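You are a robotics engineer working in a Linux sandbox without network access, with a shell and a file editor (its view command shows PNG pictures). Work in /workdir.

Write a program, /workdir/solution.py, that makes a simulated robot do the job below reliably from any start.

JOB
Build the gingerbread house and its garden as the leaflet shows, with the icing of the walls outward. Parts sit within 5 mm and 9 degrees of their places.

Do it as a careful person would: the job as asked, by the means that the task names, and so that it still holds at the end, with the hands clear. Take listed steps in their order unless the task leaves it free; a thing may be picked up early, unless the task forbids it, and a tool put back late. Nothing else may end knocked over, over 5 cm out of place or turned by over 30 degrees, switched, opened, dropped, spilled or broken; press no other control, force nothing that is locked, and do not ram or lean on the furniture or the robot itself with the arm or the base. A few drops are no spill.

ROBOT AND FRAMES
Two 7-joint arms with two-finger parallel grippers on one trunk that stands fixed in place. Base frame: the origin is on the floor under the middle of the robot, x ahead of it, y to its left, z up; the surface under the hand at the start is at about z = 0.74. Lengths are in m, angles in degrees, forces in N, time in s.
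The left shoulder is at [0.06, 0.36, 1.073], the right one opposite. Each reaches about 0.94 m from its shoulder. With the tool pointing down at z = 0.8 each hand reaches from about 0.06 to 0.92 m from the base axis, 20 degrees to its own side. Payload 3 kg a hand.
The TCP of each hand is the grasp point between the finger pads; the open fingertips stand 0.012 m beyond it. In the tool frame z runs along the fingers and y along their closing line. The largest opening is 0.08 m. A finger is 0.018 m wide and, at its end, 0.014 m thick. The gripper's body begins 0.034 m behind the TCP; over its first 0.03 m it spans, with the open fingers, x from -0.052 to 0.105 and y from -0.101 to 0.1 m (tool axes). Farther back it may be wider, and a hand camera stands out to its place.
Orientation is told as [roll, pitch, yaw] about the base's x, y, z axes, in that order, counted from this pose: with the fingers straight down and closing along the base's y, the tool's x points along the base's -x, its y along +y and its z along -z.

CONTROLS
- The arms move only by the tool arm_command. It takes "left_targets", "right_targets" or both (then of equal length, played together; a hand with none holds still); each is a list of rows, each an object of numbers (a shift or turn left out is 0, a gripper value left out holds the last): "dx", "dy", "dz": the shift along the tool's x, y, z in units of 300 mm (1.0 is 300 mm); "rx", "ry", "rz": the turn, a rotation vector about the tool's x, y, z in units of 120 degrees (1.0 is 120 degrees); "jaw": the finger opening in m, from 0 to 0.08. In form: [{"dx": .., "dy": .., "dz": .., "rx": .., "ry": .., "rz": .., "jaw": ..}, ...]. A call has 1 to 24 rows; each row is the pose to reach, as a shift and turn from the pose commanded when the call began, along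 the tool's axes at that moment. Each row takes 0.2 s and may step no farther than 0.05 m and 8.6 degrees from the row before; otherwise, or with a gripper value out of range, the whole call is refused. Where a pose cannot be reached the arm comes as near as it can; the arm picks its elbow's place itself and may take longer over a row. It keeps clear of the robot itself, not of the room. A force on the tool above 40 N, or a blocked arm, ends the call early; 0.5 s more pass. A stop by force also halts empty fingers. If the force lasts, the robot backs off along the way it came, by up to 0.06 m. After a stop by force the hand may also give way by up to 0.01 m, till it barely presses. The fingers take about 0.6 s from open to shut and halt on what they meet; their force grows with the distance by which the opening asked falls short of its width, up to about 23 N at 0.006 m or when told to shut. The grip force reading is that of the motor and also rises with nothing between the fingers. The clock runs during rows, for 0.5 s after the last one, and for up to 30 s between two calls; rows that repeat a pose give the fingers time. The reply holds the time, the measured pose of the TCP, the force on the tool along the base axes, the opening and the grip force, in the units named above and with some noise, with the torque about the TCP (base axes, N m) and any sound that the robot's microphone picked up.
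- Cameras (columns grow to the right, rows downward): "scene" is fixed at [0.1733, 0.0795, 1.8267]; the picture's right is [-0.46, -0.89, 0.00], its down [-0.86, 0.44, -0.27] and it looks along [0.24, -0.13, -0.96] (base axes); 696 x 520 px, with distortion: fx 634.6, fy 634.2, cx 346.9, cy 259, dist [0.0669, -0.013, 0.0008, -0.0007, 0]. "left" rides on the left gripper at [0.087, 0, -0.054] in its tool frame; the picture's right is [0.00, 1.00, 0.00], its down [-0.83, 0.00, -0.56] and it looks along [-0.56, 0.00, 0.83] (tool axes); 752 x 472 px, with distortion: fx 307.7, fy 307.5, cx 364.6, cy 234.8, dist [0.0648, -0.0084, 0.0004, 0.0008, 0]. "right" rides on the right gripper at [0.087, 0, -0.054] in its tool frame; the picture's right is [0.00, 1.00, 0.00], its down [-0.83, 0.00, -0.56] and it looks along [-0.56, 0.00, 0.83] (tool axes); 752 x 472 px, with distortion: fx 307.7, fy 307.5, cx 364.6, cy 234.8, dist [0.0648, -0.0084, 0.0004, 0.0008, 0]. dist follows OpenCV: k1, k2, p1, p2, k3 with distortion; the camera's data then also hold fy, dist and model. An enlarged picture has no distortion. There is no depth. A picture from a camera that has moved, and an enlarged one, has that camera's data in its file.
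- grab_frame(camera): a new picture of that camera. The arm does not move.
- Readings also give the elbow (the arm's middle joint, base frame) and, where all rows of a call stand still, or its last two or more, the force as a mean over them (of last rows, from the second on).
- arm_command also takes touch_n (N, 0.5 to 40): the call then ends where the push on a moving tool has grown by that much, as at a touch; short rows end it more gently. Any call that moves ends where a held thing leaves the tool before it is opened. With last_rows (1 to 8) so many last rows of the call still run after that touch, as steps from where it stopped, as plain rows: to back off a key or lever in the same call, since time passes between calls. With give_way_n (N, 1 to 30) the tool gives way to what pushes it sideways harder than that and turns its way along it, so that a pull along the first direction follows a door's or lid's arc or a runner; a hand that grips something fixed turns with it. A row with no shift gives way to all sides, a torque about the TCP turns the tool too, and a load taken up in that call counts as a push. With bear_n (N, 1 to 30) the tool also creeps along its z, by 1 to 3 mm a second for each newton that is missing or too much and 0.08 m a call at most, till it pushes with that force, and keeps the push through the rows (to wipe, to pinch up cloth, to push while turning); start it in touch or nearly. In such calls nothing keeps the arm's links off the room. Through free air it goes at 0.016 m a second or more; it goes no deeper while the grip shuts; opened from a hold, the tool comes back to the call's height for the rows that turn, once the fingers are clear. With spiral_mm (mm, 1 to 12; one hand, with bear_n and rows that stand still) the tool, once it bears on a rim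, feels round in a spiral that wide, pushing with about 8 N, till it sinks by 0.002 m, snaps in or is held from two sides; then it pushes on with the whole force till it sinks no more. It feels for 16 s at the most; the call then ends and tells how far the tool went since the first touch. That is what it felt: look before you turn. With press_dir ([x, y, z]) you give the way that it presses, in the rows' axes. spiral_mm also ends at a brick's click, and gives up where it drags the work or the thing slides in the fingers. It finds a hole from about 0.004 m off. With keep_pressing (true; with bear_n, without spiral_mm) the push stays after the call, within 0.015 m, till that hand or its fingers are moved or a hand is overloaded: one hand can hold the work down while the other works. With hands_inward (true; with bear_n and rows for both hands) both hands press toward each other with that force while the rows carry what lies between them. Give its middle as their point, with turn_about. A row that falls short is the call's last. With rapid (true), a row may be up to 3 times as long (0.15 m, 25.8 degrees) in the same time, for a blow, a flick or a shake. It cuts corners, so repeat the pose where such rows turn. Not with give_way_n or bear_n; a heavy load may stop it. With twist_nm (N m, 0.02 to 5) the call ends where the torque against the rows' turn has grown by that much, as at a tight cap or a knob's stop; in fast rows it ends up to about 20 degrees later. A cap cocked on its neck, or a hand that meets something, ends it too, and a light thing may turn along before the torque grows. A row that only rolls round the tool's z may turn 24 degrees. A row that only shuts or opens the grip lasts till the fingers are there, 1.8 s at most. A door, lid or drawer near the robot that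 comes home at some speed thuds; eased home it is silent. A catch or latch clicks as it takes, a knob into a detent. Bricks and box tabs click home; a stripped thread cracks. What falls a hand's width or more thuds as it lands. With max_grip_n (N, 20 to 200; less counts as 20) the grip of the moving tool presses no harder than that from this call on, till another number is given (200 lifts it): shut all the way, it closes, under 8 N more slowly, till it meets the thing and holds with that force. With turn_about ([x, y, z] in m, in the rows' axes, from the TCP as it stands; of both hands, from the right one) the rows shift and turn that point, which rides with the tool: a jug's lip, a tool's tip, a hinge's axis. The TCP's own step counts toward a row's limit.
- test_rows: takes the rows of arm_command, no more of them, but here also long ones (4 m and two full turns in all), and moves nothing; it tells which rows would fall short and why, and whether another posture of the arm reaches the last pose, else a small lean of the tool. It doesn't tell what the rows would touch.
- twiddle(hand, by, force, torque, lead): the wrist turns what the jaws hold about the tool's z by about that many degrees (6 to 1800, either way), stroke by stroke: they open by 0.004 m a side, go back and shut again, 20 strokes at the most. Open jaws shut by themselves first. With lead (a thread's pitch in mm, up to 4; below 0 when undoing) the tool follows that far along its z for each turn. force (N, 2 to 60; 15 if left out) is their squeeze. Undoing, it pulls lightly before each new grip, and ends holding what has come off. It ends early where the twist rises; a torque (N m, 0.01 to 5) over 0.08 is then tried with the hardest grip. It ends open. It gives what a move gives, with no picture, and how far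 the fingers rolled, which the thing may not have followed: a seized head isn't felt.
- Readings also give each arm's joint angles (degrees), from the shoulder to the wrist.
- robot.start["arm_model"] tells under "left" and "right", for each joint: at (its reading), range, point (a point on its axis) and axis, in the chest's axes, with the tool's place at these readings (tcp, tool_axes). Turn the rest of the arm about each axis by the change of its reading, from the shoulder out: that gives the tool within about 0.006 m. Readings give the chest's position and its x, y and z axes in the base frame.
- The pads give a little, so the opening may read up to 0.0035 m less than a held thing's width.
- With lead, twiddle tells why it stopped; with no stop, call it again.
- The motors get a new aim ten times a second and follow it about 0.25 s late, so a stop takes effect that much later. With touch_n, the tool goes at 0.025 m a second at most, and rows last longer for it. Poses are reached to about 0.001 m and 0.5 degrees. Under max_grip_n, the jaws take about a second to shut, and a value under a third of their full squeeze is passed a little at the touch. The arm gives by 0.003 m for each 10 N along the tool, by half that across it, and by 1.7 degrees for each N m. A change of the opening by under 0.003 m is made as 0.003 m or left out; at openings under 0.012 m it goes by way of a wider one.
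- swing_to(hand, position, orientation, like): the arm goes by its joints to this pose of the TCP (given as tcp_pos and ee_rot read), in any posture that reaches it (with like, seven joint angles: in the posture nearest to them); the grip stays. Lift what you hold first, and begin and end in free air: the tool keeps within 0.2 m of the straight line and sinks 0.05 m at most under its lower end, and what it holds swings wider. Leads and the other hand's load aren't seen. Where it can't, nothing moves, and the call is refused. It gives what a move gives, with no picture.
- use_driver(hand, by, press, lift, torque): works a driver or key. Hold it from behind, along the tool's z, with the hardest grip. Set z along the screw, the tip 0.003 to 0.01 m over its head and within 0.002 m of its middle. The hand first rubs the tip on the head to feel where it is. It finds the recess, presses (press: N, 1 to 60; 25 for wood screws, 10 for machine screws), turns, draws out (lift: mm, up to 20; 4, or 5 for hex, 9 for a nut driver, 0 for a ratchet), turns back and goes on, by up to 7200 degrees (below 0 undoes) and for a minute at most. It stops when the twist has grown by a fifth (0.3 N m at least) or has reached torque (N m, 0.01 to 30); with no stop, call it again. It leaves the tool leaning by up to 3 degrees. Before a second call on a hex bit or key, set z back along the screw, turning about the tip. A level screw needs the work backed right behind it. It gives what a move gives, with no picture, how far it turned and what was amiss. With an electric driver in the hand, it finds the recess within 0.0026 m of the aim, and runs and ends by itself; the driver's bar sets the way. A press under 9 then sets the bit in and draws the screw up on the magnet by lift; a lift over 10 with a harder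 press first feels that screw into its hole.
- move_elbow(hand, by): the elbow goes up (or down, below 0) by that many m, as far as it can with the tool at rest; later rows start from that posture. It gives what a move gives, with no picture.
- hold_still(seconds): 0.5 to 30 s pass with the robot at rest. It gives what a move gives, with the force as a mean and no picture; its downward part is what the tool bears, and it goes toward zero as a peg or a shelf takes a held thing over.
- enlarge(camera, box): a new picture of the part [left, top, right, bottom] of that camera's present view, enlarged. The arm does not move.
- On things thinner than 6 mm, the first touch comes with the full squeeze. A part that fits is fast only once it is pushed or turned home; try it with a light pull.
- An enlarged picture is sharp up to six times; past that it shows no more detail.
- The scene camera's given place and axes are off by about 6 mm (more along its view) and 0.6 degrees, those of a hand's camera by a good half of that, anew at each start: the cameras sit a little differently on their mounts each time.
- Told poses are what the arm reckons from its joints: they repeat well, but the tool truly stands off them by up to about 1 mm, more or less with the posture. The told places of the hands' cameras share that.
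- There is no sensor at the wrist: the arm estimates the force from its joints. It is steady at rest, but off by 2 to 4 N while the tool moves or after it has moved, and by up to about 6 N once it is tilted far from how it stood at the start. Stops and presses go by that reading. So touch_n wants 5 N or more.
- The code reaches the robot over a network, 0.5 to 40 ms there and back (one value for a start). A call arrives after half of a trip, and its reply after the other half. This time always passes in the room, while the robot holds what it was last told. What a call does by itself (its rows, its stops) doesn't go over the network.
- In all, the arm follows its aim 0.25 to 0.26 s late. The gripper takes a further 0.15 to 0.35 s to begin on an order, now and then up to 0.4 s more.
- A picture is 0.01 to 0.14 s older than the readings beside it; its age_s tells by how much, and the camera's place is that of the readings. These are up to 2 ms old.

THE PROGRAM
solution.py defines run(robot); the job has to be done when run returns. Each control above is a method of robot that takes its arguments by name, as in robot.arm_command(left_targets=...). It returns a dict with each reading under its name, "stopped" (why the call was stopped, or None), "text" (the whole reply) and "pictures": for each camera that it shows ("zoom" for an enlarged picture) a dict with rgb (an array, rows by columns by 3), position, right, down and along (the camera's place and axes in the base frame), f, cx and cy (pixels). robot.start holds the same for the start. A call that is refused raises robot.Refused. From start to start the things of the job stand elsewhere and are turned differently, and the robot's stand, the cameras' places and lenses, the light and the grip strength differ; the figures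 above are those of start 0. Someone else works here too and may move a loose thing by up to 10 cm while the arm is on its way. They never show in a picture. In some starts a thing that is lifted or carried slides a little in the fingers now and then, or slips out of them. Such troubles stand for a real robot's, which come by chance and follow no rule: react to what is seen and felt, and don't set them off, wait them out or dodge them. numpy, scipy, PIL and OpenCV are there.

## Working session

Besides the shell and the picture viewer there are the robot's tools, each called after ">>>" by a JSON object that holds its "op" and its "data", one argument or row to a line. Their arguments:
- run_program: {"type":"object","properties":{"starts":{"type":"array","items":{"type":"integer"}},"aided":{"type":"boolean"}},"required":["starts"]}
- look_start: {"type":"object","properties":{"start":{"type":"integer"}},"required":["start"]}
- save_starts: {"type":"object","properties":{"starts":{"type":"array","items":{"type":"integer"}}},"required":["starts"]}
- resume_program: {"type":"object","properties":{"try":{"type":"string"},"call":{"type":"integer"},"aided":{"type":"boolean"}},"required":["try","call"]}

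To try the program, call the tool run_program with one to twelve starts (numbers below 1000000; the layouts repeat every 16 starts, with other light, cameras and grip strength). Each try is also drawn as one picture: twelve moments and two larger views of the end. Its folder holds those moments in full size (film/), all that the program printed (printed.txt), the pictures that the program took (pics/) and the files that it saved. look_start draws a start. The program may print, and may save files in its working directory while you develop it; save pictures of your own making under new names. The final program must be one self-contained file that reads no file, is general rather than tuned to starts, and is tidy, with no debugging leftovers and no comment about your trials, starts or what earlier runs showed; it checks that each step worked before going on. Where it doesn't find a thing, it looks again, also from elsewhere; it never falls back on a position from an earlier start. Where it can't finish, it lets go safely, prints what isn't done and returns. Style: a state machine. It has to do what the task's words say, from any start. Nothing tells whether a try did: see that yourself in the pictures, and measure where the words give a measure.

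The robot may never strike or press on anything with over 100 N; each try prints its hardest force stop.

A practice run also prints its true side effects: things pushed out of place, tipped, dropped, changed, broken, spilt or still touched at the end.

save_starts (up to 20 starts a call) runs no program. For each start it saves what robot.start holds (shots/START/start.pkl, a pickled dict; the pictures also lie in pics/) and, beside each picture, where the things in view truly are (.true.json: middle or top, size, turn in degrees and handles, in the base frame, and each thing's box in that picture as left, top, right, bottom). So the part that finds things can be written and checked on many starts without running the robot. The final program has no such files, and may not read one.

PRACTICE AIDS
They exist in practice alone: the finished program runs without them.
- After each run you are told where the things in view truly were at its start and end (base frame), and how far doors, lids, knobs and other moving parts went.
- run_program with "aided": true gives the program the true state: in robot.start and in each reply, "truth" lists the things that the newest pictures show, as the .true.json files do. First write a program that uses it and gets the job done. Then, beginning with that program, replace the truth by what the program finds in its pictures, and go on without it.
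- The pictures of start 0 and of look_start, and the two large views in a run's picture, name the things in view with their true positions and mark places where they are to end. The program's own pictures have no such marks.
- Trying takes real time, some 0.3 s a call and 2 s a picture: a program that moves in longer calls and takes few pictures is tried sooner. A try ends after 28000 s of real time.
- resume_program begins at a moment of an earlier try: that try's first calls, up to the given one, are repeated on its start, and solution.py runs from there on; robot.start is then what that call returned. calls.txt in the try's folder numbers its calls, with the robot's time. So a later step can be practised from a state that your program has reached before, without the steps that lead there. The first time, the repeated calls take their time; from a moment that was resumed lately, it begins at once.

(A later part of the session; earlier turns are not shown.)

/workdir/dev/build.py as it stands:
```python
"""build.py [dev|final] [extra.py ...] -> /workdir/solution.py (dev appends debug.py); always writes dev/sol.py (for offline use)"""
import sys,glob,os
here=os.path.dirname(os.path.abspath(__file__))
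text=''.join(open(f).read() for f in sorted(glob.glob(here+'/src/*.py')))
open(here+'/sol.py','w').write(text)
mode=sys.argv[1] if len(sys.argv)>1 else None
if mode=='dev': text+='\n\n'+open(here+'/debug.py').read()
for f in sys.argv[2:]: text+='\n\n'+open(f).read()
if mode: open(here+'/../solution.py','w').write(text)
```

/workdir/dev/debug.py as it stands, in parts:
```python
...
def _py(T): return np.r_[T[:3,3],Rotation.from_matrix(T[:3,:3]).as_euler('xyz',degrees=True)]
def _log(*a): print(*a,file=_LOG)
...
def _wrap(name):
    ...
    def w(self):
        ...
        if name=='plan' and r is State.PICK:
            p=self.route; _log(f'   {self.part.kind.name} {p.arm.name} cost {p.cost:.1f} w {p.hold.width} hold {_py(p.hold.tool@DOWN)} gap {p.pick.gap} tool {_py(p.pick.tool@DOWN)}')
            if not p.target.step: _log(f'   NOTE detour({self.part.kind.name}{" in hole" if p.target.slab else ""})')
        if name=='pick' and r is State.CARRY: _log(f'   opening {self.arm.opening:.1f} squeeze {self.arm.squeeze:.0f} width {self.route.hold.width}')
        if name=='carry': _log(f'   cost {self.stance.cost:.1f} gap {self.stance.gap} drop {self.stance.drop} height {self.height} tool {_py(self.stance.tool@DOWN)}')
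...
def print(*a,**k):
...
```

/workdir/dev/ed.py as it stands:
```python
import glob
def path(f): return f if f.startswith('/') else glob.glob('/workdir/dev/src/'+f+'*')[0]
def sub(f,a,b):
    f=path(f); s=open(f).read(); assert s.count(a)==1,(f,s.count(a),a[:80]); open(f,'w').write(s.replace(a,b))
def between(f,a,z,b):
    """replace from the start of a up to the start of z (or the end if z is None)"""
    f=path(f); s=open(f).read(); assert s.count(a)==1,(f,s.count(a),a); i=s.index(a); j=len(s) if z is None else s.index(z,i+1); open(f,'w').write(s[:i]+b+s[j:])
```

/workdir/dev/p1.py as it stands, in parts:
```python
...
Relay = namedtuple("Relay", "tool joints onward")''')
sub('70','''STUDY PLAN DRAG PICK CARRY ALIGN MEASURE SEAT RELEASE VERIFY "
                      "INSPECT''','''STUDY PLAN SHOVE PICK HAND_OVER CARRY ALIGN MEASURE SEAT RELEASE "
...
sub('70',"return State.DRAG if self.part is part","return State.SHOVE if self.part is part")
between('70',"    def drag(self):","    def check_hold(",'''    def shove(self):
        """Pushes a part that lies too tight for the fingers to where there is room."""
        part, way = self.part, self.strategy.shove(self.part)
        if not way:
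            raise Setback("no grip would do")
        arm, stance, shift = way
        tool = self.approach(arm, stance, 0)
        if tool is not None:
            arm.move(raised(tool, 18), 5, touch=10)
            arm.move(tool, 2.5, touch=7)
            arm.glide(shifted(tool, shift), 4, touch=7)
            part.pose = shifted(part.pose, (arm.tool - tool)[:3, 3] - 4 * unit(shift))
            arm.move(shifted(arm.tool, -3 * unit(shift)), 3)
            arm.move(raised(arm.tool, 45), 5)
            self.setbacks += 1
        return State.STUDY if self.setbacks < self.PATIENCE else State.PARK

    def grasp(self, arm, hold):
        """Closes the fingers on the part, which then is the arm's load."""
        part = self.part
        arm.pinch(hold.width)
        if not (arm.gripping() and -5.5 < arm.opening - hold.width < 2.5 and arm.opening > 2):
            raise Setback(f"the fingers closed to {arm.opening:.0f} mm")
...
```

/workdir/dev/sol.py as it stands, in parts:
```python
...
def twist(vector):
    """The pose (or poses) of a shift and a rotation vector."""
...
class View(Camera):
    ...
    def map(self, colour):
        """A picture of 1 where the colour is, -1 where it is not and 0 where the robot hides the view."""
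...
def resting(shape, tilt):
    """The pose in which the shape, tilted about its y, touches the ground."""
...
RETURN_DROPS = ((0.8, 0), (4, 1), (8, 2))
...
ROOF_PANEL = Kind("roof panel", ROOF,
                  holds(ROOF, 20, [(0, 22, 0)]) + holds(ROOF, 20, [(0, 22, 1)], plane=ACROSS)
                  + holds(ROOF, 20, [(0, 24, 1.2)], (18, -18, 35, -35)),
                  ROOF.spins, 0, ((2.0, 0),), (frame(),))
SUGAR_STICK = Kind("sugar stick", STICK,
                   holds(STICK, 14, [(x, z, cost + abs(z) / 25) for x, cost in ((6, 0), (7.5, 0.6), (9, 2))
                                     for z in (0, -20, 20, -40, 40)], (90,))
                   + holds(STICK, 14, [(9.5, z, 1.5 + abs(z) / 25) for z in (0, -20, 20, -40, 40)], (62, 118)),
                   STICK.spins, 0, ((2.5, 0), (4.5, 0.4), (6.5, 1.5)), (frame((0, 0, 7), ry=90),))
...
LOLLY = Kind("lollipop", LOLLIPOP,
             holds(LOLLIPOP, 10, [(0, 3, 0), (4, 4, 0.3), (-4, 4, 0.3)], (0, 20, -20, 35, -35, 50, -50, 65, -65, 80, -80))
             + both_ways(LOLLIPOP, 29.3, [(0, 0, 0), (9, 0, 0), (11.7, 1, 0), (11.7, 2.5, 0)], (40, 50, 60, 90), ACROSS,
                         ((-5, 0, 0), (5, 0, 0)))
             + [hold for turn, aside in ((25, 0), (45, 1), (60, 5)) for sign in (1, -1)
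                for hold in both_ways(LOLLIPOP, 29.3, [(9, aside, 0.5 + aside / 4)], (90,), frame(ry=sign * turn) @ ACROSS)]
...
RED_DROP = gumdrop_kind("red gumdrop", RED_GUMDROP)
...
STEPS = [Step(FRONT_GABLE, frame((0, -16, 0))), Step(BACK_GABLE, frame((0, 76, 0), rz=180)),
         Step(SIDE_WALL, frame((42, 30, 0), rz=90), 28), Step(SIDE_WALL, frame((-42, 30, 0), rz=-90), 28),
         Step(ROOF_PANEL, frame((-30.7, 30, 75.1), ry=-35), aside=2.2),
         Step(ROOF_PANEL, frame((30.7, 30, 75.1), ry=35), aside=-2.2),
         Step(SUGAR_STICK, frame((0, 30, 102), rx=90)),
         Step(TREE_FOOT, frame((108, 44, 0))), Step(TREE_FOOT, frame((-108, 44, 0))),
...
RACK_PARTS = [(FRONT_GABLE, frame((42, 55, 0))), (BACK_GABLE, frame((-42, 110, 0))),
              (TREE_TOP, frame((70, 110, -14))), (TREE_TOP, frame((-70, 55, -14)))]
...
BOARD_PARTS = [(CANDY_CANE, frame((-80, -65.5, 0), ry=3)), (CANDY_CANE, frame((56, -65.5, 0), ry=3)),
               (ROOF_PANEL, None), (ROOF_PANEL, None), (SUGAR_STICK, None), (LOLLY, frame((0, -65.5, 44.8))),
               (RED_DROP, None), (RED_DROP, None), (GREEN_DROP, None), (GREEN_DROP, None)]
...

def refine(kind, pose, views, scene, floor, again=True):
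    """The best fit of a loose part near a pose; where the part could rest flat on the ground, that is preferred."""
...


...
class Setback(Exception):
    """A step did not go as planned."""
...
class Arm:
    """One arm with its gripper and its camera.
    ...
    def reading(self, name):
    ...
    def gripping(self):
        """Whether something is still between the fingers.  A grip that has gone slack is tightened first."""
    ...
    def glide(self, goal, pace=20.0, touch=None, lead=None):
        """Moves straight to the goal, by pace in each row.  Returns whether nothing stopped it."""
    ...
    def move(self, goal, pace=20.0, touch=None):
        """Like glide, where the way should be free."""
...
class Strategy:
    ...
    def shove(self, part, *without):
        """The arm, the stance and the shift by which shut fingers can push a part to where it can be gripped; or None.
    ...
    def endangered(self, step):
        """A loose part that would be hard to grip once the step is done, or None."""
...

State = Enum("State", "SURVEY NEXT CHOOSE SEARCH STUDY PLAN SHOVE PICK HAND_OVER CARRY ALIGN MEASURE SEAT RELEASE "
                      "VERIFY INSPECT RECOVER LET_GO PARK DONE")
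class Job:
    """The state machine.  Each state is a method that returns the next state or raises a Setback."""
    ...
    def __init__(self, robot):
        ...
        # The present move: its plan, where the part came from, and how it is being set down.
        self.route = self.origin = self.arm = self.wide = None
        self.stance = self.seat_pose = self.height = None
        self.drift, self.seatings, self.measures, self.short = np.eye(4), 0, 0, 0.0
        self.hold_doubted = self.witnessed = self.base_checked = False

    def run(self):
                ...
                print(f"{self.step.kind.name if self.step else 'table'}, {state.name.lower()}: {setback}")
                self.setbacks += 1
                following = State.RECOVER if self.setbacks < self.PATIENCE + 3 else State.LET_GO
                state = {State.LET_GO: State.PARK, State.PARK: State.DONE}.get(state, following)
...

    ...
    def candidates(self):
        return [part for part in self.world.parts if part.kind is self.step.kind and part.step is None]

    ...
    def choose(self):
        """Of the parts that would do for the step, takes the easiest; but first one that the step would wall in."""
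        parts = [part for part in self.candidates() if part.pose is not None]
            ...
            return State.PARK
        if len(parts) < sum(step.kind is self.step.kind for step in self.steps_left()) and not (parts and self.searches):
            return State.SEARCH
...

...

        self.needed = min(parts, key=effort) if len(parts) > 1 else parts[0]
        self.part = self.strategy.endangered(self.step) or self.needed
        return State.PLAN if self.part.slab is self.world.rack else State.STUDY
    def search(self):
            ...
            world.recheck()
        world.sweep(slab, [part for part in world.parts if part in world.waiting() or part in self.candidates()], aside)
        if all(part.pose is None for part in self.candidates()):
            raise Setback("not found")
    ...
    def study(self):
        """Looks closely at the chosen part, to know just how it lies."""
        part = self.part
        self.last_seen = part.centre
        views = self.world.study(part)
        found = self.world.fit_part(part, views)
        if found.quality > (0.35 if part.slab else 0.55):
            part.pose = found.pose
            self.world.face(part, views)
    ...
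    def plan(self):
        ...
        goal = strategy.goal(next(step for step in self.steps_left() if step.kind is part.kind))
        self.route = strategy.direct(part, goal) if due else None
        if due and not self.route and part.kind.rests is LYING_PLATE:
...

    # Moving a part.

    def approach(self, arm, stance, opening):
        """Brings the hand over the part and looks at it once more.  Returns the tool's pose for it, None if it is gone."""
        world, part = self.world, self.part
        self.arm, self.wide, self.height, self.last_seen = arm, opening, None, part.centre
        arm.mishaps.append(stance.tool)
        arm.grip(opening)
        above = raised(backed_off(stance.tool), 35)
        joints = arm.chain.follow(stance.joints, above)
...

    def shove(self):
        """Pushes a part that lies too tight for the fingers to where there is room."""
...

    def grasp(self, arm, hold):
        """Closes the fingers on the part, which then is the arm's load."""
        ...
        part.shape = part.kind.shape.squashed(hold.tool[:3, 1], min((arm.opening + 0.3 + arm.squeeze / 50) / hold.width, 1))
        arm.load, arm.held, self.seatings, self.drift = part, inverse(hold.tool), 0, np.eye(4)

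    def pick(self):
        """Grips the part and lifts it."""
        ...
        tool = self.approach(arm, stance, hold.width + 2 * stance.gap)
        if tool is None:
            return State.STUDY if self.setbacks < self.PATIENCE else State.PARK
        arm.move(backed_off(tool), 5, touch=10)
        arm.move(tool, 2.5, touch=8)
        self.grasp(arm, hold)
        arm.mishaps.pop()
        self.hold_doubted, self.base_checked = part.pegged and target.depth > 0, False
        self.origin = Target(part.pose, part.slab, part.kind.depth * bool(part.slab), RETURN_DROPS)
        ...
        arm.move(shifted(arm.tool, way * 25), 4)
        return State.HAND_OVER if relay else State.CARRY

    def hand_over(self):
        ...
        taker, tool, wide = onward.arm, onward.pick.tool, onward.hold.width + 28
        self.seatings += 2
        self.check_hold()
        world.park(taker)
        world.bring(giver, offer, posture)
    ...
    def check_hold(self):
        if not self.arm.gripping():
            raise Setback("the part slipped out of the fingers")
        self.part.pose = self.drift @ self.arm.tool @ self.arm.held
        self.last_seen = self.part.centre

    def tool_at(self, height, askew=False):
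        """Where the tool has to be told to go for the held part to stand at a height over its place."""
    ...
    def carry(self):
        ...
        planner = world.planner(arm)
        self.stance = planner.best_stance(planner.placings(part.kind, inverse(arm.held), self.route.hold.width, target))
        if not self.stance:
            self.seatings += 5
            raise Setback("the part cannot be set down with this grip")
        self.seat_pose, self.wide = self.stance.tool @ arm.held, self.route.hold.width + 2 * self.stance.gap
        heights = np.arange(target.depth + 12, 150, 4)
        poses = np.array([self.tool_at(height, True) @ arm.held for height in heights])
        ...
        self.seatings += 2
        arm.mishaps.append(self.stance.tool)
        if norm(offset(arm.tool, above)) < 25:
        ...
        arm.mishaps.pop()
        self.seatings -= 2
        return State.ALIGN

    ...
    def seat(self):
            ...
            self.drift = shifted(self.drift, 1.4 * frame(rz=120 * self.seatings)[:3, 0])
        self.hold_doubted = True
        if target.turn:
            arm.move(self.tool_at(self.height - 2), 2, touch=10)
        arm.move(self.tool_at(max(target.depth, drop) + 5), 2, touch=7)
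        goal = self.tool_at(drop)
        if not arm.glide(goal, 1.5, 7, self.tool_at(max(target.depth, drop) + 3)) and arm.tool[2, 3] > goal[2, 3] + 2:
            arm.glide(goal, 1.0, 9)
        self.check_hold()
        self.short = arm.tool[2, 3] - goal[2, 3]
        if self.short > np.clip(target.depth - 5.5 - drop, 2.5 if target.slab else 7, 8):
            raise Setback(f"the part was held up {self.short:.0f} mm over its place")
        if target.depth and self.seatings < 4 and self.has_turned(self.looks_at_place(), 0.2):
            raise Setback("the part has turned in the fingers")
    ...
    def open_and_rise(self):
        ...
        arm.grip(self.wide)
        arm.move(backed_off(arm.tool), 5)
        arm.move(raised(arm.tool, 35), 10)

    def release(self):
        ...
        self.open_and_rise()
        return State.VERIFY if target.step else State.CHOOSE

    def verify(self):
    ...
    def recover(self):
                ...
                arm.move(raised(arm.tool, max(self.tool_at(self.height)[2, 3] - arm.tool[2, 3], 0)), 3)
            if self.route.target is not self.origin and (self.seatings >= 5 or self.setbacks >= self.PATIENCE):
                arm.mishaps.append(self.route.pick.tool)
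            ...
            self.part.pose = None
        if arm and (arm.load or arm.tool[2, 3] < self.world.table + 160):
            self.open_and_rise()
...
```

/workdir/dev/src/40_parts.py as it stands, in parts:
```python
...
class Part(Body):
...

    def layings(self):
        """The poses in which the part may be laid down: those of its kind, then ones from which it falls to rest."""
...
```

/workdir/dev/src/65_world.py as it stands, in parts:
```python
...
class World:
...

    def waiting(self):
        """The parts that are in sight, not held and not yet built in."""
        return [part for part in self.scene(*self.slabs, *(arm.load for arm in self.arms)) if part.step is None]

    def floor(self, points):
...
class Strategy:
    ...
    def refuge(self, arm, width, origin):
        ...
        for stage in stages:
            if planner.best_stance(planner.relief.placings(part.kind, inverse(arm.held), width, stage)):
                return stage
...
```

```bash
cd /workdir/dev; cat > e2.py <<'E'
from ed import *
sub('70','STUDY PLAN SHOVE PICK','STUDY PLAN DRAG PICK')
sub('70','''        self.route = self.origin = self.arm = self.wide = None
        self.stance = self.seat_pose = self.height = None
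        self.drift, self.seatings, self.measures, self.short = np.eye(4), 0, 0, 0.0
''','''        self.route = self.origin = self.arm = self.wide = None
        self.stance = self.seat_pose = self.height = self.failed = None
        self.way, self.drift, self.failures, self.seatings, self.measures, self.short = UP, np.eye(4), 0, 0, 0, 0.0
''')
sub('70','''                self.setbacks += 1
                following''','''                self.setbacks, self.failed = self.setbacks + 1, state
                following''')
sub('70','takes the easiest; but first one that the step would wall in."""','takes the easiest; but first one that is a hindrance."""')
sub('70','and not (parts and self.searches):','and not (parts and self.searches > 3):')
sub('70','self.strategy.endangered(self.step) or self.needed','self.strategy.hindrance(self.step, self.needed) or self.needed')
sub('70','''        world.sweep(slab, [part for part in world.parts if part in world.waiting() or part in self.candidates()], aside)
''','''        world.sweep(slab, world.unbuilt(), aside)
''')
sub('65','''    def waiting(self):
        """The parts that are in sight, not held and not yet built in."""
        return [part for part in self.scene(*self.slabs, *(arm.load for arm in self.arms)) if part.step is None]
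''','''    def unbuilt(self):
        return [part for part in self.parts if part.step is None]

    def waiting(self):
        """The parts that are in sight, not held and not yet built in."""
        return [part for part in self.unbuilt() if part.pose is not None and all(part is not arm.load for arm in self.arms)]
''')
sub('70','''        return [part for part in self.world.parts if part.kind is self.step.kind and part.step is None]''','''        return [part for part in self.world.unbuilt() if part.kind is self.step.kind]''')
between('70','        self.route = strategy.direct(part, goal) if due else None','    # Moving a part.','''        self.route = strategy.route(part, goal, None if due else self.needed)
        if self.route:
            return State.PICK
        if strategy.within_reach(part):
            part.detours += 1
            raise Setback(f"no grip would bring the {part.kind.name} to a free place")
        self.part = strategy.obstacle(part) or part
        return State.DRAG if self.part is part else State.STUDY

''')
sub('70','self.arm, self.wide, self.height, self.last_seen = arm, opening, None, part.centre','self.arm, self.wide, self.way, self.height, self.last_seen = arm, opening, stance.way, None, part.centre')
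sub('70','above = raised(backed_off(stance.tool), 35)','above = shifted(backed_off(stance.tool, self.way), 35 * self.way)')
between('70','    def shove(self):','    def grasp(self','''    def drag(self):
        """Slides a part that lies too tight for a grip to where there is room, with the fingertips pressed on its top."""
        world, part, drag = self.world, self.part, self.strategy.drag(self.part)
        part.detours += 1
        if not drag:
            raise Setback(f"no grip would do for the {part.kind.name}")
        arm, tool = drag.arm, self.approach(drag.arm, drag.stance, 0)
        if tool is None:
            return State.STUDY
        arm.move(backed_off(tool, self.way), 5, touch=10)
        arm.move(tool, 2.5, touch=8)
        arm.glide(raised(tool, -8), 0.8, touch=5)
        arm.glide(raised(arm.tool, -1.2), 0.6)
        arm.glide(shifted(arm.tool, drag.shift), 3, touch=10)
        arm.glide(raised(arm.tool, 4), 2)
        part.pose, self.setbacks = shifted(part.pose, (arm.tool - tool)[:3, 3] * (1, 1, 0)), self.setbacks + 1
        self.open_and_rise()
        slab = min(world.slabs, key=lambda slab: norm(slab.centre - part.centre))
        world.sweep(slab, world.unbuilt(), (part.centre - slab.centre) * (1, 1, 0))
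        return State.CHOOSE

''')
sub('70','arm.load, arm.held, self.seatings, self.drift = part, inverse(hold.tool), 0, np.eye(4)','arm.load, arm.held, self.failures, self.seatings, self.drift = part, inverse(hold.tool), 0, 0, np.eye(4)')
sub('70','''        if tool is None:
            return State.STUDY if self.setbacks < self.PATIENCE else State.PARK
        arm.move(backed_off(tool), 5, touch=10)
''','''        if tool is None:
            return State.STUDY
        arm.move(backed_off(tool, self.way), 5, touch=10)
''')
sub('70','''        part = self.part
        self.last_seen = part.centre
        views = self.world.study(part)
''','''        part = self.part
        if self.setbacks >= self.PATIENCE:
            return State.PARK
        self.last_seen = part.centre
        views = self.world.study(part)
''')
between('70','        self.hold_doubted, self.base_checked = part.pegged','        return State.HAND_OVER if relay','''        self.hold_doubted, self.base_checked = target.depth > 10 and (part.pegged or not part.slab), False
        self.origin = part.slab and Target(part.pose, part.slab, part.kind.depth, RETURN_DROPS)
        way, part.slab = part.pose[:3, 2] if part.slab and part.kind.depth else self.way, None
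        arm.move(shifted(arm.tool, way * 25), 4)
        self.way = UP
''')
sub('70','''        self.seatings += 2
        self.check_hold()
        world.park(taker)''','''        self.check_hold()
        world.park(taker)''')
sub('70','''        if not self.arm.gripping():
            raise Setback("the part slipped out of the fingers")
        self.part.pose = self.drift @ self.arm.tool @ self.arm.held
        self.last_seen = self.part.centre
''','''        if not self.arm.gripping():
            raise Setback("the part slipped out of the fingers")
        self.part.pose = self.drift @ self.arm.tool @ self.arm.held
''')
sub('70','planner.best_stance(planner.placings(','planner.best_stance(planner.relief.placings(')
sub('70','            self.seatings += 5\n','            self.failures += 5\n')
sub('70','heights = np.arange(target.depth + 12, 150, 4)','heights = np.arange(target.depth + 12 + 20 * self.hold_doubted, 150, 4)')
sub('70','''        self.seatings += 2
        arm.mishaps.append(self.stance.tool)''','''        arm.mishaps.append(self.stance.tool)''')
sub('70','        self.seatings -= 2\n','')
sub('70','''        self.hold_doubted = True
        if target.turn:
''','''        if not target.slab and self.failures:
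            arm.glide(self.tool_at(drop), 1.5, 7)
            return State.RELEASE
        if target.turn:
''')
sub('70','''        arm.move(backed_off(arm.tool), 5)
        arm.move(raised(arm.tool, 35), 10)
''','''        arm.move(backed_off(arm.tool, self.way), 5)
        arm.move(shifted(arm.tool, 35 * self.way), 10)
        self.way = UP
''')
sub('70','''        return State.VERIFY if target.step else State.CHOOSE
''','''        if target is self.origin:
            self.last_seen, self.searches = self.world.base.centre, 0
            return State.SEARCH
        return State.VERIFY if target.step else State.CHOOSE
''')
between('70','''            if self.route.target is not self.origin and (self.seatings''','''        if arm and (arm.load or''','''            self.hold_doubted = True
            self.failures += 2 if self.failed in (State.HAND_OVER, State.CARRY) else 1
            if self.failures >= 5 or (self.setbacks >= self.PATIENCE and self.route.target.step):
                arm.mishaps.append(self.route.pick.tool)
                self.check_hold()
                untried = self.route.target is not self.origin and self.origin
                self.origin = self.strategy.refuge(arm, self.route.hold.width, untried)
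                self.route, self.failures, self.seatings = self.route._replace(target=self.origin, relay=None), 0, 0
            return State.HAND_OVER if self.route.relay else State.CARRY
        if arm and arm.load:
            self.part.pose, self.last_seen, self.searches = None, arm.tool[:3, 3], 0
''')
sub('/workdir/dev/debug.py',"""    if name=='pick' and r is State.CARRY""","""    if name=='pick' and r in(State.CARRY,State.HAND_OVER)""")
sub('/workdir/dev/debug.py',"""gap {p.pick.gap} tool {_py(p.pick.tool@DOWN)}')
""","""gap {p.pick.gap} tool {_py(p.pick.tool@DOWN)}')
            if not any(p.hold is h for h in self.part.kind.holds) or p.pick.way[:2].any() or p.relay: _log(f'   NOTE {"chance "*(not any(p.hold is h for h in self.part.kind.holds))}{"lean "*bool(p.pick.way[:2].any())}{"relay"*bool(p.relay)}')
""")
open('debug.py','a').write('''
_drag=Strategy.drag
def _sdrag(self,part,*without):
    d=_drag(self,part,*without)
    if d and sys._getframe(1).f_code.co_name=='drag': _log(f'   NOTE drag({part.kind.name} {d.shift[:2].round()} cost {d.stance.cost:.1f} way {d.stance.way[:2]} tool {_py(d.stance.tool@DOWN)})')
    return d
Strategy.drag=_sdrag
''')
E
python e2.py && python build.py && cat > t42.py <<'E'
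from t40 import *
import time
def describe(j,p,step):
    s=j.strategy; t=time.time(); goal=s.goal(step); r=s.route(p,goal,None)
    if r: out=f'route {r.arm.name} cost {r.cost:.1f} w {r.hold.width:.1f} own {any(r.hold is h for h in p.kind.holds)} way {r.pick.way[:2].round(1)} tilt {angle(r.pick.tool[:3,2],-UP):.0f} gap {r.pick.gap} -> {"goal" if r.target.step else py(r.target.pose)} {"relay" if r.relay else ""}'
    elif s.within_reach(p): out='reach but no route'
    elif o:=s.obstacle(p): out='obstacle '+o.kind.name
    elif d:=s.drag(p): out=f'drag {d.shift.round()} cost {d.stance.cost:.1f} way {d.stance.way[:2].round(1)} tool {py(d.stance.tool@DOWN)}'
    else: out='NOTHING'
    return out+f' [{time.time()-t:.0f}s]'
if __name__=='__main__':
  for c in CASES:
    k=lastfit(*c); j,d,R=W(c[0],k); p=j.world.parts[-1]; step=STEPS[R['rec'][k]['step']]
    print(c[0],p.kind.name,describe(j,p,step),flush=True)
    t=time.time(); d=j.strategy.drag(p); print('     drag',d and (d.shift.round(),round(d.stance.cost,1),d.stance.way,py(d.stance.tool@DOWN)),round(time.time()-t))
E
OMP_NUM_THREADS=1 python t42.py
```

```text
041_start96 sugar stick route right cost 14.0 w 13.8 own False way [0. 0.] tilt 6 gap 3 -> goal  [5s]
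     drag (array([ 7., -4.,  0.]), np.float64(0.8), array([0., 0., 1.]), array([ 464.1, -178.2,  773.8,   18.9,    3.5,  104.9])) 2
041_start90 lollipop drag [96.  0.  0.] cost 0.6 way [0. 0.] tool [ 546.1 -131.3  786.1   -6.2  -11.5  124.9] [15s]
     drag (array([96.,  0.,  0.]), np.float64(0.6), array([0., 0., 1.]), array([ 546.1, -131.3,  786.1,   -6.2,  -11.5,  124.9])) 4
041_start90 red gumdrop drag [77. 21.  0.] cost -1.8 way [0. 0.] tool [ 563.5 -150.5  775.9    3.5   -2.4  131.4] [7s]
     drag (array([77., 21.,  0.]), np.float64(-1.8), array([0., 0., 1.]), array([ 563.5, -150.5,  775.9,    3.5,   -2.4,  131.4])) 2
041_start93 candy cane route right cost 9.8 w 9.8 own True way [0. 0.] tilt 23 gap 4 -> [ 557.  -232.1  762.8  -90.     0.   -46.7]  [3s]
     drag (array([-128.,    4.,    0.]), np.float64(0.1), array([0., 0., 1.]), array([494.3, -96.5, 785. ,   3.4,  -0.8, -21. ])) 3
041_start93 green gumdrop obstacle candy cane [3s]
     drag (array([40.,  0.,  0.]), np.float64(-0.5), array([0., 0., 1.]), array([ 515.3, -100.7,  776.7,    2.1,    0.6,  176.4])) 4
041_start102 upper tree half route left cost 4.9 w 8.0 own False way [0. 0.] tilt 11 gap 7 -> goal relay [13s]
     drag (array([56.,  2.,  0.]), np.float64(-6.7), array([0., 0., 1.]), array([664. , 147.4, 821.8,  -1.5,  -1.4, -60.5])) 4
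041_start103 lollipop drag [-48.  83.   0.] cost -2.2 way [0. 0.] tool [ 414.1 -109.   786.9   11.7   19.  -170.4] [30s]
     drag (array([-48.,  83.,   0.]), np.float64(-2.2), array([0., 0., 1.]), array([ 414.1, -109. ,  786.9,   11.7,   19. , -170.4])) 10
```

```bash
cd /workdir/dev; cat > x_drag.py <<'E'

_cmd=Arm.command
def _command(self,rows,**o):
    r=_cmd(self,rows,**o)
    if _STATE[0]=='drag': _log('      cmd',len(rows),o,_py(self.tool@DOWN),'F',self.reading('wrist_force'),'stop' if r else '')
    return r
Arm.command=_command
def _run(self):
    w=self.world; _JOB[0]=self; self.survey(); self.step=STEPS[0]
    todo=[p for p in w.parts if not p.slab and p.pose is not None]
    todo=[p for p in todo if p.kind in (SUGAR_STICK,LOLLY)] if 0 else [p for k in (SUGAR_STICK,LOLLY,RED_DROP,ROOF_PANEL) for p in [q for q in todo if q.kind is k][:1]]
    sl=Strategy.slides
    def slides(self,part,*wo):
        return [(g,s) for g,s in sl(self,part,*wo) if 30<norm(s)<75]
    Strategy.slides=slides
    for p in todo:
        try:
            self.part=p; self.setbacks=0
            if self.study() is not State.PLAN: continue
            before=p.pose.copy(); c=p.centre
            self.drag()
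            _log('   NOTE RESULT',p.kind.name,_py(before),'->',None if p.pose is None else (_py(p.pose),p.centre-c))
        except Setback as e: _log('   NOTE failed',e)
    self.park()
Job.run=_run
E
python build.py dev x_drag.py
```

```text
(no output)
```

>>> {"op": "run_program", "data": {
  "starts": [96,90,83],
  "aided": true
}}

```text
start 96: the program ran to its end; ended at 192 s after 110 calls; force stops 0; side effects: none; picture: runs/042_start96/film.png
truly, at the start (base frame, m): iced house base middle [0.47, -0.006, 0.75], turned -88.0 degrees; back gable middle [0.596, 0.32, 0.798], turned -90.0 degrees; front gable middle [0.54, 0.237, 0.798], turned -90.0 degrees; side wall middle [0.486, 0.332, 0.781], turned -90.0 degrees; side wall middle [0.485, 0.226, 0.781], turned -90.0 degrees; lower tree half middle [0.431, 0.333, 0.783], turned -90.0 degrees; gingerbread fence middle [0.376, 0.333, 0.767], turned -90.0 degrees; lower tree half middle [0.43, 0.227, 0.783], turned -90.0 degrees; gingerbread fence middle [0.375, 0.227, 0.767], turned -90.0 degrees; upper tree half middle [0.595, 0.208, 0.782], turned -90.0 degrees; roof panel middle [0.567, -0.263, 0.769], turned -90.0 degrees; candy cane middle [0.429, -0.248, 0.782], turned -90.0 degrees; upper tree half middle [0.541, 0.349, 0.782], turned -90.0 degrees; roof panel middle [0.599, -0.389, 0.769], turned 169.0 degrees; candy cane middle [0.429, -0.384, 0.782], turned -90.0 degrees; sugar stick middle [0.47, -0.175, 0.747], turned 4.0 degrees
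truly, at the end (base frame, m): iced house base middle [0.47, -0.006, 0.75], turned -88.0 degrees; back gable middle [0.596, 0.32, 0.798], turned -90.0 degrees; front gable middle [0.54, 0.237, 0.798], turned -90.0 degrees; side wall middle [0.486, 0.332, 0.781], turned -90.0 degrees; side wall middle [0.485, 0.226, 0.781], turned -90.0 degrees; lower tree half middle [0.431, 0.333, 0.783], turned -90.0 degrees; gingerbread fence middle [0.376, 0.333, 0.767], turned -90.0 degrees; lower tree half middle [0.43, 0.227, 0.783], turned -90.0 degrees; gingerbread fence middle [0.375, 0.227, 0.767], turned -90.0 degrees; upper tree half middle [0.595, 0.208, 0.782], turned -90.0 degrees; roof panel middle [0.567, -0.263, 0.769], turned -90.0 degrees; candy cane middle [0.429, -0.248, 0.782], turned -90.0 degrees; upper tree half middle [0.541, 0.349, 0.782], turned -90.0 degrees; roof panel middle [0.599, -0.389, 0.769], turned 169.0 degrees; candy cane middle [0.429, -0.384, 0.782], turned -90.0 degrees; sugar stick middle [0.47, -0.175, 0.747], turned 4.0 degrees

start 90: the program ran to its end; ended at 210 s after 115 calls; force stops 0; side effects: none; picture: runs/042_start90/film.png
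truly, at the start (base frame, m): iced house base middle [0.515, 0.03, 0.75], turned -90.0 degrees; back gable middle [0.605, 0.367, 0.798], turned -90.0 degrees; front gable middle [0.55, 0.283, 0.798], turned -90.0 degrees; side wall middle [0.495, 0.378, 0.781], turned -90.0 degrees; side wall middle [0.495, 0.272, 0.781], turned -90.0 degrees; lower tree half middle [0.44, 0.378, 0.783], turned -90.0 degrees; gingerbread fence middle [0.385, 0.378, 0.767], turned -90.0 degrees; lower tree half middle [0.44, 0.272, 0.783], turned -90.0 degrees; gingerbread fence middle [0.385, 0.272, 0.767], turned -90.0 degrees; upper tree half middle [0.605, 0.255, 0.782], turned -90.0 degrees; roof panel middle [0.567, -0.213, 0.769], turned -90.0 degrees; candy cane middle [0.429, -0.199, 0.782], turned -90.0 degrees; upper tree half middle [0.55, 0.395, 0.782], turned -90.0 degrees; roof panel middle [0.585, -0.322, 0.769], turned -123.0 degrees; candy cane middle [0.429, -0.335, 0.782], turned -90.0 degrees; sugar stick middle [0.477, -0.265, 0.765], turned -90.0 degrees
truly, at the end (base frame, m): iced house base middle [0.515, 0.03, 0.75], turned -90.0 degrees; back gable middle [0.605, 0.367, 0.798], turned -90.0 degrees; front gable middle [0.55, 0.283, 0.798], turned -90.0 degrees; side wall middle [0.495, 0.378, 0.781], turned -90.0 degrees; side wall middle [0.495, 0.272, 0.781], turned -90.0 degrees; lower tree half middle [0.44, 0.378, 0.783], turned -90.0 degrees; gingerbread fence middle [0.385, 0.378, 0.767], turned -90.0 degrees; lower tree half middle [0.44, 0.272, 0.783], turned -90.0 degrees; gingerbread fence middle [0.385, 0.272, 0.767], turned -90.0 degrees; upper tree half middle [0.605, 0.255, 0.782], turned -90.0 degrees; roof panel middle [0.567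, -0.213, 0.769], turned -90.0 degrees; candy cane middle [0.429, -0.199, 0.782], turned -90.0 degrees; upper tree half middle [0.55, 0.395, 0.782], turned -90.0 degrees; roof panel middle [0.585, -0.322, 0.769], turned -123.0 degrees; candy cane middle [0.429, -0.335, 0.782], turned -90.0 degrees; sugar stick middle [0.477, -0.265, 0.765], turned -90.0 degrees

start 83: the program ran to its end; ended at 164 s after 91 calls; force stops 0; side effects: none; picture: runs/042_start83/film.png
truly, at the start (base frame, m): iced house base middle [0.483, -0.002, 0.75], turned -90.0 degrees; back gable middle [0.555, 0.317, 0.798], turned -90.0 degrees; front gable middle [0.5, 0.233, 0.798], turned -90.0 degrees; side wall middle [0.445, 0.328, 0.781], turned -90.0 degrees; side wall middle [0.445, 0.222, 0.781], turned -90.0 degrees; lower tree half middle [0.39, 0.328, 0.783], turned -90.0 degrees; gingerbread fence middle [0.335, 0.328, 0.767], turned -90.0 degrees; lower tree half middle [0.39, 0.222, 0.783], turned -90.0 degrees; gingerbread fence middle [0.335, 0.222, 0.767], turned -90.0 degrees; upper tree half middle [0.555, 0.205, 0.782], turned -90.0 degrees; roof panel middle [0.529, -0.273, 0.769], turned -92.0 degrees; candy cane middle [0.392, -0.255, 0.782], turned -92.0 degrees; upper tree half middle [0.5, 0.345, 0.782], turned -90.0 degrees; roof panel middle [0.565, -0.396, 0.769], turned -95.0 degrees; candy cane middle [0.388, -0.39, 0.782], turned -91.0 degrees; sugar stick middle [0.438, -0.322, 0.765], turned -92.0 degrees
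truly, at the end (base frame, m): iced house base middle [0.483, -0.002, 0.75], turned -90.0 degrees; back gable middle [0.555, 0.317, 0.798], turned -90.0 degrees; front gable middle [0.5, 0.233, 0.798], turned -90.0 degrees; side wall middle [0.445, 0.328, 0.781], turned -90.0 degrees; side wall middle [0.445, 0.222, 0.781], turned -90.0 degrees; lower tree half middle [0.39, 0.328, 0.783], turned -90.0 degrees; gingerbread fence middle [0.335, 0.328, 0.767], turned -90.0 degrees; lower tree half middle [0.39, 0.222, 0.783], turned -90.0 degrees; gingerbread fence middle [0.335, 0.222, 0.767], turned -90.0 degrees; upper tree half middle [0.555, 0.205, 0.782], turned -90.0 degrees; roof panel middle [0.529, -0.273, 0.769], turned -92.0 degrees; candy cane middle [0.392, -0.255, 0.782], turned -92.0 degrees; upper tree half middle [0.5, 0.345, 0.782], turned -90.0 degrees; roof panel middle [0.565, -0.396, 0.769], turned -95.0 degrees; candy cane middle [0.388, -0.39, 0.782], turned -91.0 degrees; sugar stick middle [0.438, -0.322, 0.765], turned -92.0 degrees
```

```bash
cd /workdir; for s in 96 90 83; do echo == $s; grep "NOTE\|cmd\|SETB" runs/042_start$s/log.txt | cut -c1-170; done
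```

```text
== 96
   SETBACK no grip would do for the sugar stick
   NOTE failed no grip would do for the sugar stick
   NOTE drag(red gumdrop [-46.  12.] cost -1.2 way [0. 0.] tool [ 388.1 -180.6  776.9   -0.3    6.6 -105.6])
      cmd 3 {'max_grip_n': 200} [ 350.2  539.7 1120.1    0.2    0.    20.1] F [-1.2 -1.  -0.5] 
      cmd 8 {'touch_n': 10} [ 387.9 -181.3  794.9   -0.7    6.7 -105.7] F [-0.6 -0.5  0.8] 
      cmd 8 {'touch_n': 8} [ 388.8 -179.7  777.2   -0.1    6.7 -105.6] F [-0.2  0.   0.3] 
      cmd 11 {'touch_n': 5} [ 388.5 -180.   772.8   -0.4    6.3 -105.6] F [-0.5  0.4  1.5] stop
      cmd 2 {} [ 388.6 -180.1  772.6   -0.4    6.2 -105.6] F [-0.7  0.5  2.8] 
      cmd 16 {'touch_n': 10} [ 342.6 -167.9  772.7   -0.3    6.2 -105.6] F [ 1.  -1.1  2.8] 
      cmd 3 {} [ 341.7 -167.7  774.8   -0.4    6.3 -105.6] F [-0.7 -0.9  0.1] 
      cmd 3 {'max_grip_n': 200} [ 341.8 -167.7  774.8   -0.4    6.3 -105.6] F [-0.7 -1.   0.1] 
      cmd 4 {} [ 342.1 -167.   793.3   -0.4    6.3 -105.6] F [-0.9 -0.8  0. ] 
      cmd 4 {} [ 342.3 -167.2  828.6   -0.4    6.2 -105.6] F [-1.3  0.  -1.5] 
   NOTE RESULT red gumdrop [ 385.9 -186.6  740.     0.     0.1   21.7] -> (array([ 343. , -175.1,  739.7,   -0.1,   -0. ,   17.6]), array([-43. ,  11.5,  -0.3]))
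   SETBACK no grip would do for the roof panel
   NOTE failed no grip would do for the roof panel
== 90
   SETBACK no grip would do for the sugar stick
   NOTE failed no grip would do for the sugar stick
   SETBACK no grip would do for the lollipop
   NOTE failed no grip would do for the lollipop
   NOTE drag(red gumdrop [-64.  -0.] cost -1.1 way [0. 0.] tool [ 460.9 -135.5  776.     0.1    0.3   97.6])
      cmd 3 {'max_grip_n': 200} [ 519.3 -129.6  854.1    0.   -15.4 -180. ] F [-0.1  1.8 -1.8] 
      cmd 7 {'touch_n': 10} [ 461.1 -136.5  794.6    0.     0.3   97.4] F [-0.1  2.1 -0.9] 
      cmd 8 {'touch_n': 8} [ 461.2 -135.4  776.2    0.     0.4   97.4] F [-1.   1.1  0.7] 
      cmd 11 {'touch_n': 5} [ 461.5 -135.5  771.9   -0.1    0.3   97.4] F [0.1 0.9 1.6] stop
      cmd 3 {} [ 461.4 -135.5  771.8   -0.1    0.3   97.4] F [-0.2  0.9  2.4] 
      cmd 22 {'touch_n': 10} [ 397.4 -135.5  771.8   -0.2    0.2   97.9] F [1.7 1.4 2.3] 
      cmd 3 {} [ 396.5 -135.5  774.2   -0.1    0.2   97.9] F [ 0.5  1.9 -0.5] 
      cmd 3 {'max_grip_n': 200} [ 396.7 -135.4  774.3   -0.1    0.2   97.9] F [ 0.6  1.9 -0.6] 
      cmd 4 {} [ 396.9 -135.9  792.9   -0.1    0.2   97.9] F [-0.9  0.  -1.6] 
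      cmd 4 {} [ 396.7 -135.8  827.7   -0.1    0.2   97.9] F [-1.1  1.5 -2.8] 
   NOTE RESULT red gumdrop [ 459.7 -129.9  739.9    0.     0.2   23.8] -> (array([ 406.3, -130.2,  740. ,   -0. ,   -0. ,   20.5]), array([-53.5,  -0.3,   0.1]))
   SETBACK no grip would do for the roof panel
   NOTE failed no grip would do for the roof panel
== 83
   SETBACK no grip would do for the sugar stick
   NOTE failed no grip would do for the sugar stick
   SETBACK no grip would do for the lollipop
   NOTE failed no grip would do for the lollipop
   SETBACK no grip would do for the red gumdrop
   NOTE failed no grip would do for the red gumdrop
   SETBACK no grip would do for the roof panel
   NOTE failed no grip would do for the roof panel
```

```bash
cd /workdir/dev; cat > e3.py <<'E'
from ed import *
between('65','    def slides(self','    def hindrance','''    def slides(self, part, *without):
        """The paths along the ground after which a part would be easier to grip, each after what it gains.

        A path has to gain at its last two stations, since a dragged part lags behind.
        """
        world, relief, marks = self.world, self.world.relief(part, *without), part.marks
        fixed = [body for body in world.scene(part, *without) if body in world.slabs or body.slab] + world.leaflets
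        middle, sunk = marks.mean(0), min(distance_to(fixed, marks), 0.5) - 0.6
        floor = world.floor(middle)
        front = min(middle[0], *(moved(slab.pose, slab.shape.corners)[:, 0].min() for slab in world.slabs))
        yaws = [heading(slab.pose[:3, 0]) + yaw for slab in world.slabs for yaw in range(0, 360, 90)
                if norm(slab.centre - middle) < 220]

        def trouble(shift):
            pickings = relief.pickings(Part(part.kind, None, shifted(part.pose, shift)), part.kind.holds[::1 + len(part.kind.holds) // 80])
            return min([14] + [hold.cost + stances[0].cost for hold, stances in pickings]) + 20 * relief.crowding(marks + shift, floor)

        at_first = trouble(0 * UP)
        for yaw in [*range(0, 360, 20), *yaws]:
            path, before = np.outer(range(8, 150, 8), frame(rz=yaw)[:3, 0]), np.inf
            for count, shift in enumerate(path, 1):
                if (middle[0] + shift[0] < front - 1 or distance_to(fixed, marks + shift) < sunk
                        or world.floor(middle + shift + path[0]) < floor - 1):
                    break
                if count in (1, 2, 4, 6, 8, 11, 14, 18):
                    after = trouble(shift)
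                    gain, before = at_first - max(before, after) - count / 8, after
                    if gain > 0:
                        yield gain, path[:count]

    def drag(self, part, *without):
        """The arm, the stance and the shift by which fingertips that press on a part can slide it free; or None."""
        tools, costs = pressings(part)
        starts, slides, best, bound = {}, [], None, np.inf
        for way in self.ways(part) if not part.slab else ():
            relief = self.world.relief(part, *without, way=way)
            room = np.minimum(relief.hand_clearance(tools, 0), relief.hand_clearance(raised(tools, 4), 0))
            if (room >= 0.9).any():
                starts[relief] = np.argsort(costs + tightness(room))[:min(80, (room >= 0.9).sum())], room
        if starts:
            slides = sorted(self.slides(part, *without), key=lambda slide: -slide[0])
        planners = self.planners(part, self.world.relief(part, *without))
        for (gain, path), (relief, (index, room)) in itertools.product(slides, starts.items()):
            if costs[index].min() - gain < bound:
                least = np.min([room[index], *(relief.hand_clearance(shifted(tools[index], shift), 0) for shift in path)], 0)
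                totals = costs[index] + tightness(least) + norm(relief.way - UP) - gain
                stances = [Stance(totals[k], raised(tools[index[k]], 4), relief.way) for k in np.argsort(totals)]
                for planner in planners:
                    if stance := planner.best_stance(stances, bound - 0.5):
                        best, bound = Drag(planner.arm, stance, path[-1]), stance.cost
        return best

''')
E
python e3.py && python build.py && OMP_NUM_THREADS=1 python t42.py
```

```text
041_start96 sugar stick route right cost 14.0 w 13.8 own False way [0. 0.] tilt 6 gap 3 -> goal  [5s]
     drag (array([144.,   6.,   0.]), np.float64(-7.5), array([0., 0., 1.]), array([ 457.8, -175.7,  770.1,    1.8,   -6.8,   99.1])) 5
041_start90 lollipop drag [-16.   0.   0.] cost 2.0 way [0. 0.] tool [ 537.  -130.9  785.6    7.9   -4.2   36.4] [14s]
     drag (array([-16.,   0.,   0.]), np.float64(2.0), array([0., 0., 1.]), array([ 537. , -130.9,  785.6,    7.9,   -4.2,   36.4])) 3
041_start90 red gumdrop drag [64.  0.  0.] cost -9.1 way [0. 0.] tool [ 563.5 -150.5  775.9    3.5   -2.4  131.4] [11s]
     drag (array([64.,  0.,  0.]), np.float64(-9.1), array([0., 0., 1.]), array([ 563.5, -150.5,  775.9,    3.5,   -2.4,  131.4])) 5
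041_start93 candy cane route right cost 9.8 w 9.8 own True way [0. 0.] tilt 23 gap 4 -> [ 557.  -232.1  762.8  -90.     0.   -46.7]  [3s]
     drag (array([-112.,    3.,    0.]), np.float64(3.8), array([0., 0., 1.]), array([494.3, -96.5, 785. ,   3.4,  -0.8, -21. ])) 3
041_start93 green gumdrop obstacle candy cane [3s]
     drag (array([88.,  0.,  0.]), np.float64(-9.1), array([0., 0., 1.]), array([510.9, -93.8, 779.6,  20.5,   1.4,  50.7])) 9
041_start102 upper tree half route left cost 4.9 w 8.0 own False way [0. 0.] tilt 11 gap 7 -> goal relay [12s]
     drag (array([64.,  0.,  0.]), np.float64(-2.1), array([0., 0., 1.]), array([658.9, 139.6, 821.5,  -3. ,  -1.8, -35.5])) 3
041_start103 lollipop drag [-49.  41.   0.] cost 1.8 way [0. 0.] tool [ 414.1 -109.   786.9   11.7   19.  -170.4] [27s]
     drag (array([-49.,  41.,   0.]), np.float64(1.8), array([0., 0., 1.]), array([ 414.1, -109. ,  786.9,   11.7,   19. , -170.4])) 9
```

```bash
cd /workdir/dev; cat > e4.py <<'E'
from ed import *
between('40','    def layings(self):','def refine','''    def tipped(self, share):
        """The part's pose on the ground at the origin, when it has fallen by a share of the way to its nearest rest."""
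        ups = (np.array(self.kind.rests)[:, None] @ self.kind.spins)[..., 2, :3].reshape(-1, 3) @ self.pose[:3, :3].T
        turn = Rotation.align_vectors([UP], [UP + share * (ups[np.argmax(ups[:, 2])] - UP)])[0].as_rotvec(degrees=True)
        return resting(self.kind.shape, twist(np.r_[0, 0, 0, turn]) @ shifted(self.pose, -self.marks.mean(0)))

    def layings(self):
        """The poses in which the part may be laid down: those of its kind, then ones from which it falls to rest."""
        return [*(self.kind.layings or self.kind.rests), *map(self.tipped, (0.65, 0.35, 0))]


''')
sub('65','''        def trouble(shift):
            pickings = relief.pickings(Part(part.kind, None, shifted(part.pose, shift)), part.kind.holds[::1 + len(part.kind.holds) // 80])
''','''        fallen, grips = shifted(part.tipped(1), np.r_[middle[:2], floor]), part.kind.holds[::1 + len(part.kind.holds) // 90]

        def trouble(shift):
            pickings = relief.pickings(Part(part.kind, None, shifted(fallen, shift) if shift.any() else part.pose), grips)
''')
sub('65','''                if norm(slab.centre - middle) < 220]

        fallen''','''                if norm(slab.centre - middle) < 220]
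        fallen''')
E
python e4.py && python build.py && OMP_NUM_THREADS=1 python t42.py | grep -A1 "lolli\|cane r\|stick"; python -c "
from sol import *
print({k.name:len(k.holds) for k,_ in RACK_PARTS+BOARD_PARTS}); print({k.name:len(chance_holds(k.shape)) for k,_ in RACK_PARTS+BOARD_PARTS})"
```

```text
041_start96 sugar stick route right cost 14.0 w 13.8 own False way [0. 0.] tilt 6 gap 3 -> goal  [5s]
     drag (array([144.,   6.,   0.]), np.float64(-7.8), array([0., 0., 1.]), array([ 457.8, -175.7,  770.1,    1.8,   -6.8,   99.1])) 5
041_start90 lollipop drag [-16.   0.   0.] cost 2.0 way [0. 0.] tool [ 537.  -130.9  785.6    7.9   -4.2   36.4] [14s]
     drag (array([-16.,   0.,   0.]), np.float64(2.0), array([0., 0., 1.]), array([ 537. , -130.9,  785.6,    7.9,   -4.2,   36.4])) 3
--
041_start93 candy cane route right cost 9.8 w 9.8 own True way [0. 0.] tilt 23 gap 4 -> [ 557.  -232.1  762.8  -90.     0.   -46.7]  [3s]
     drag None 2
--
041_start103 lollipop drag [   1. -144.   -0.] cost -1.8 way [0. 0.] tool [ 413.3 -102.5  787.2   32.4   42.2 -132.1] [18s]
     drag (array([   1., -144.,   -0.]), np.float64(-1.8), array([0., 0., 1.]), array([ 413.3, -102.5,  787.2,   32.4,   42.2, -132.1])) 4
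{'front gable': 20, 'back gable': 20, 'upper tree half': 38, 'side wall': 14, 'lower tree half': 26, 'fence': 74, 'candy cane': 90, 'roof panel': 12, 'sugar stick': 50, 'lollipop': 190, 'red gumdrop': 166, 'green gumdrop': 166}
{'front gable': 1749, 'back gable': 1749, 'upper tree half': 3047, 'side wall': 2824, 'lower tree half': 2862, 'fence': 3554, 'candy cane': 5021, 'roof panel': 2445, 'sugar stick': 448, 'lollipop': 5408, 'red gumdrop': 690, 'green gumdrop': 690}
```

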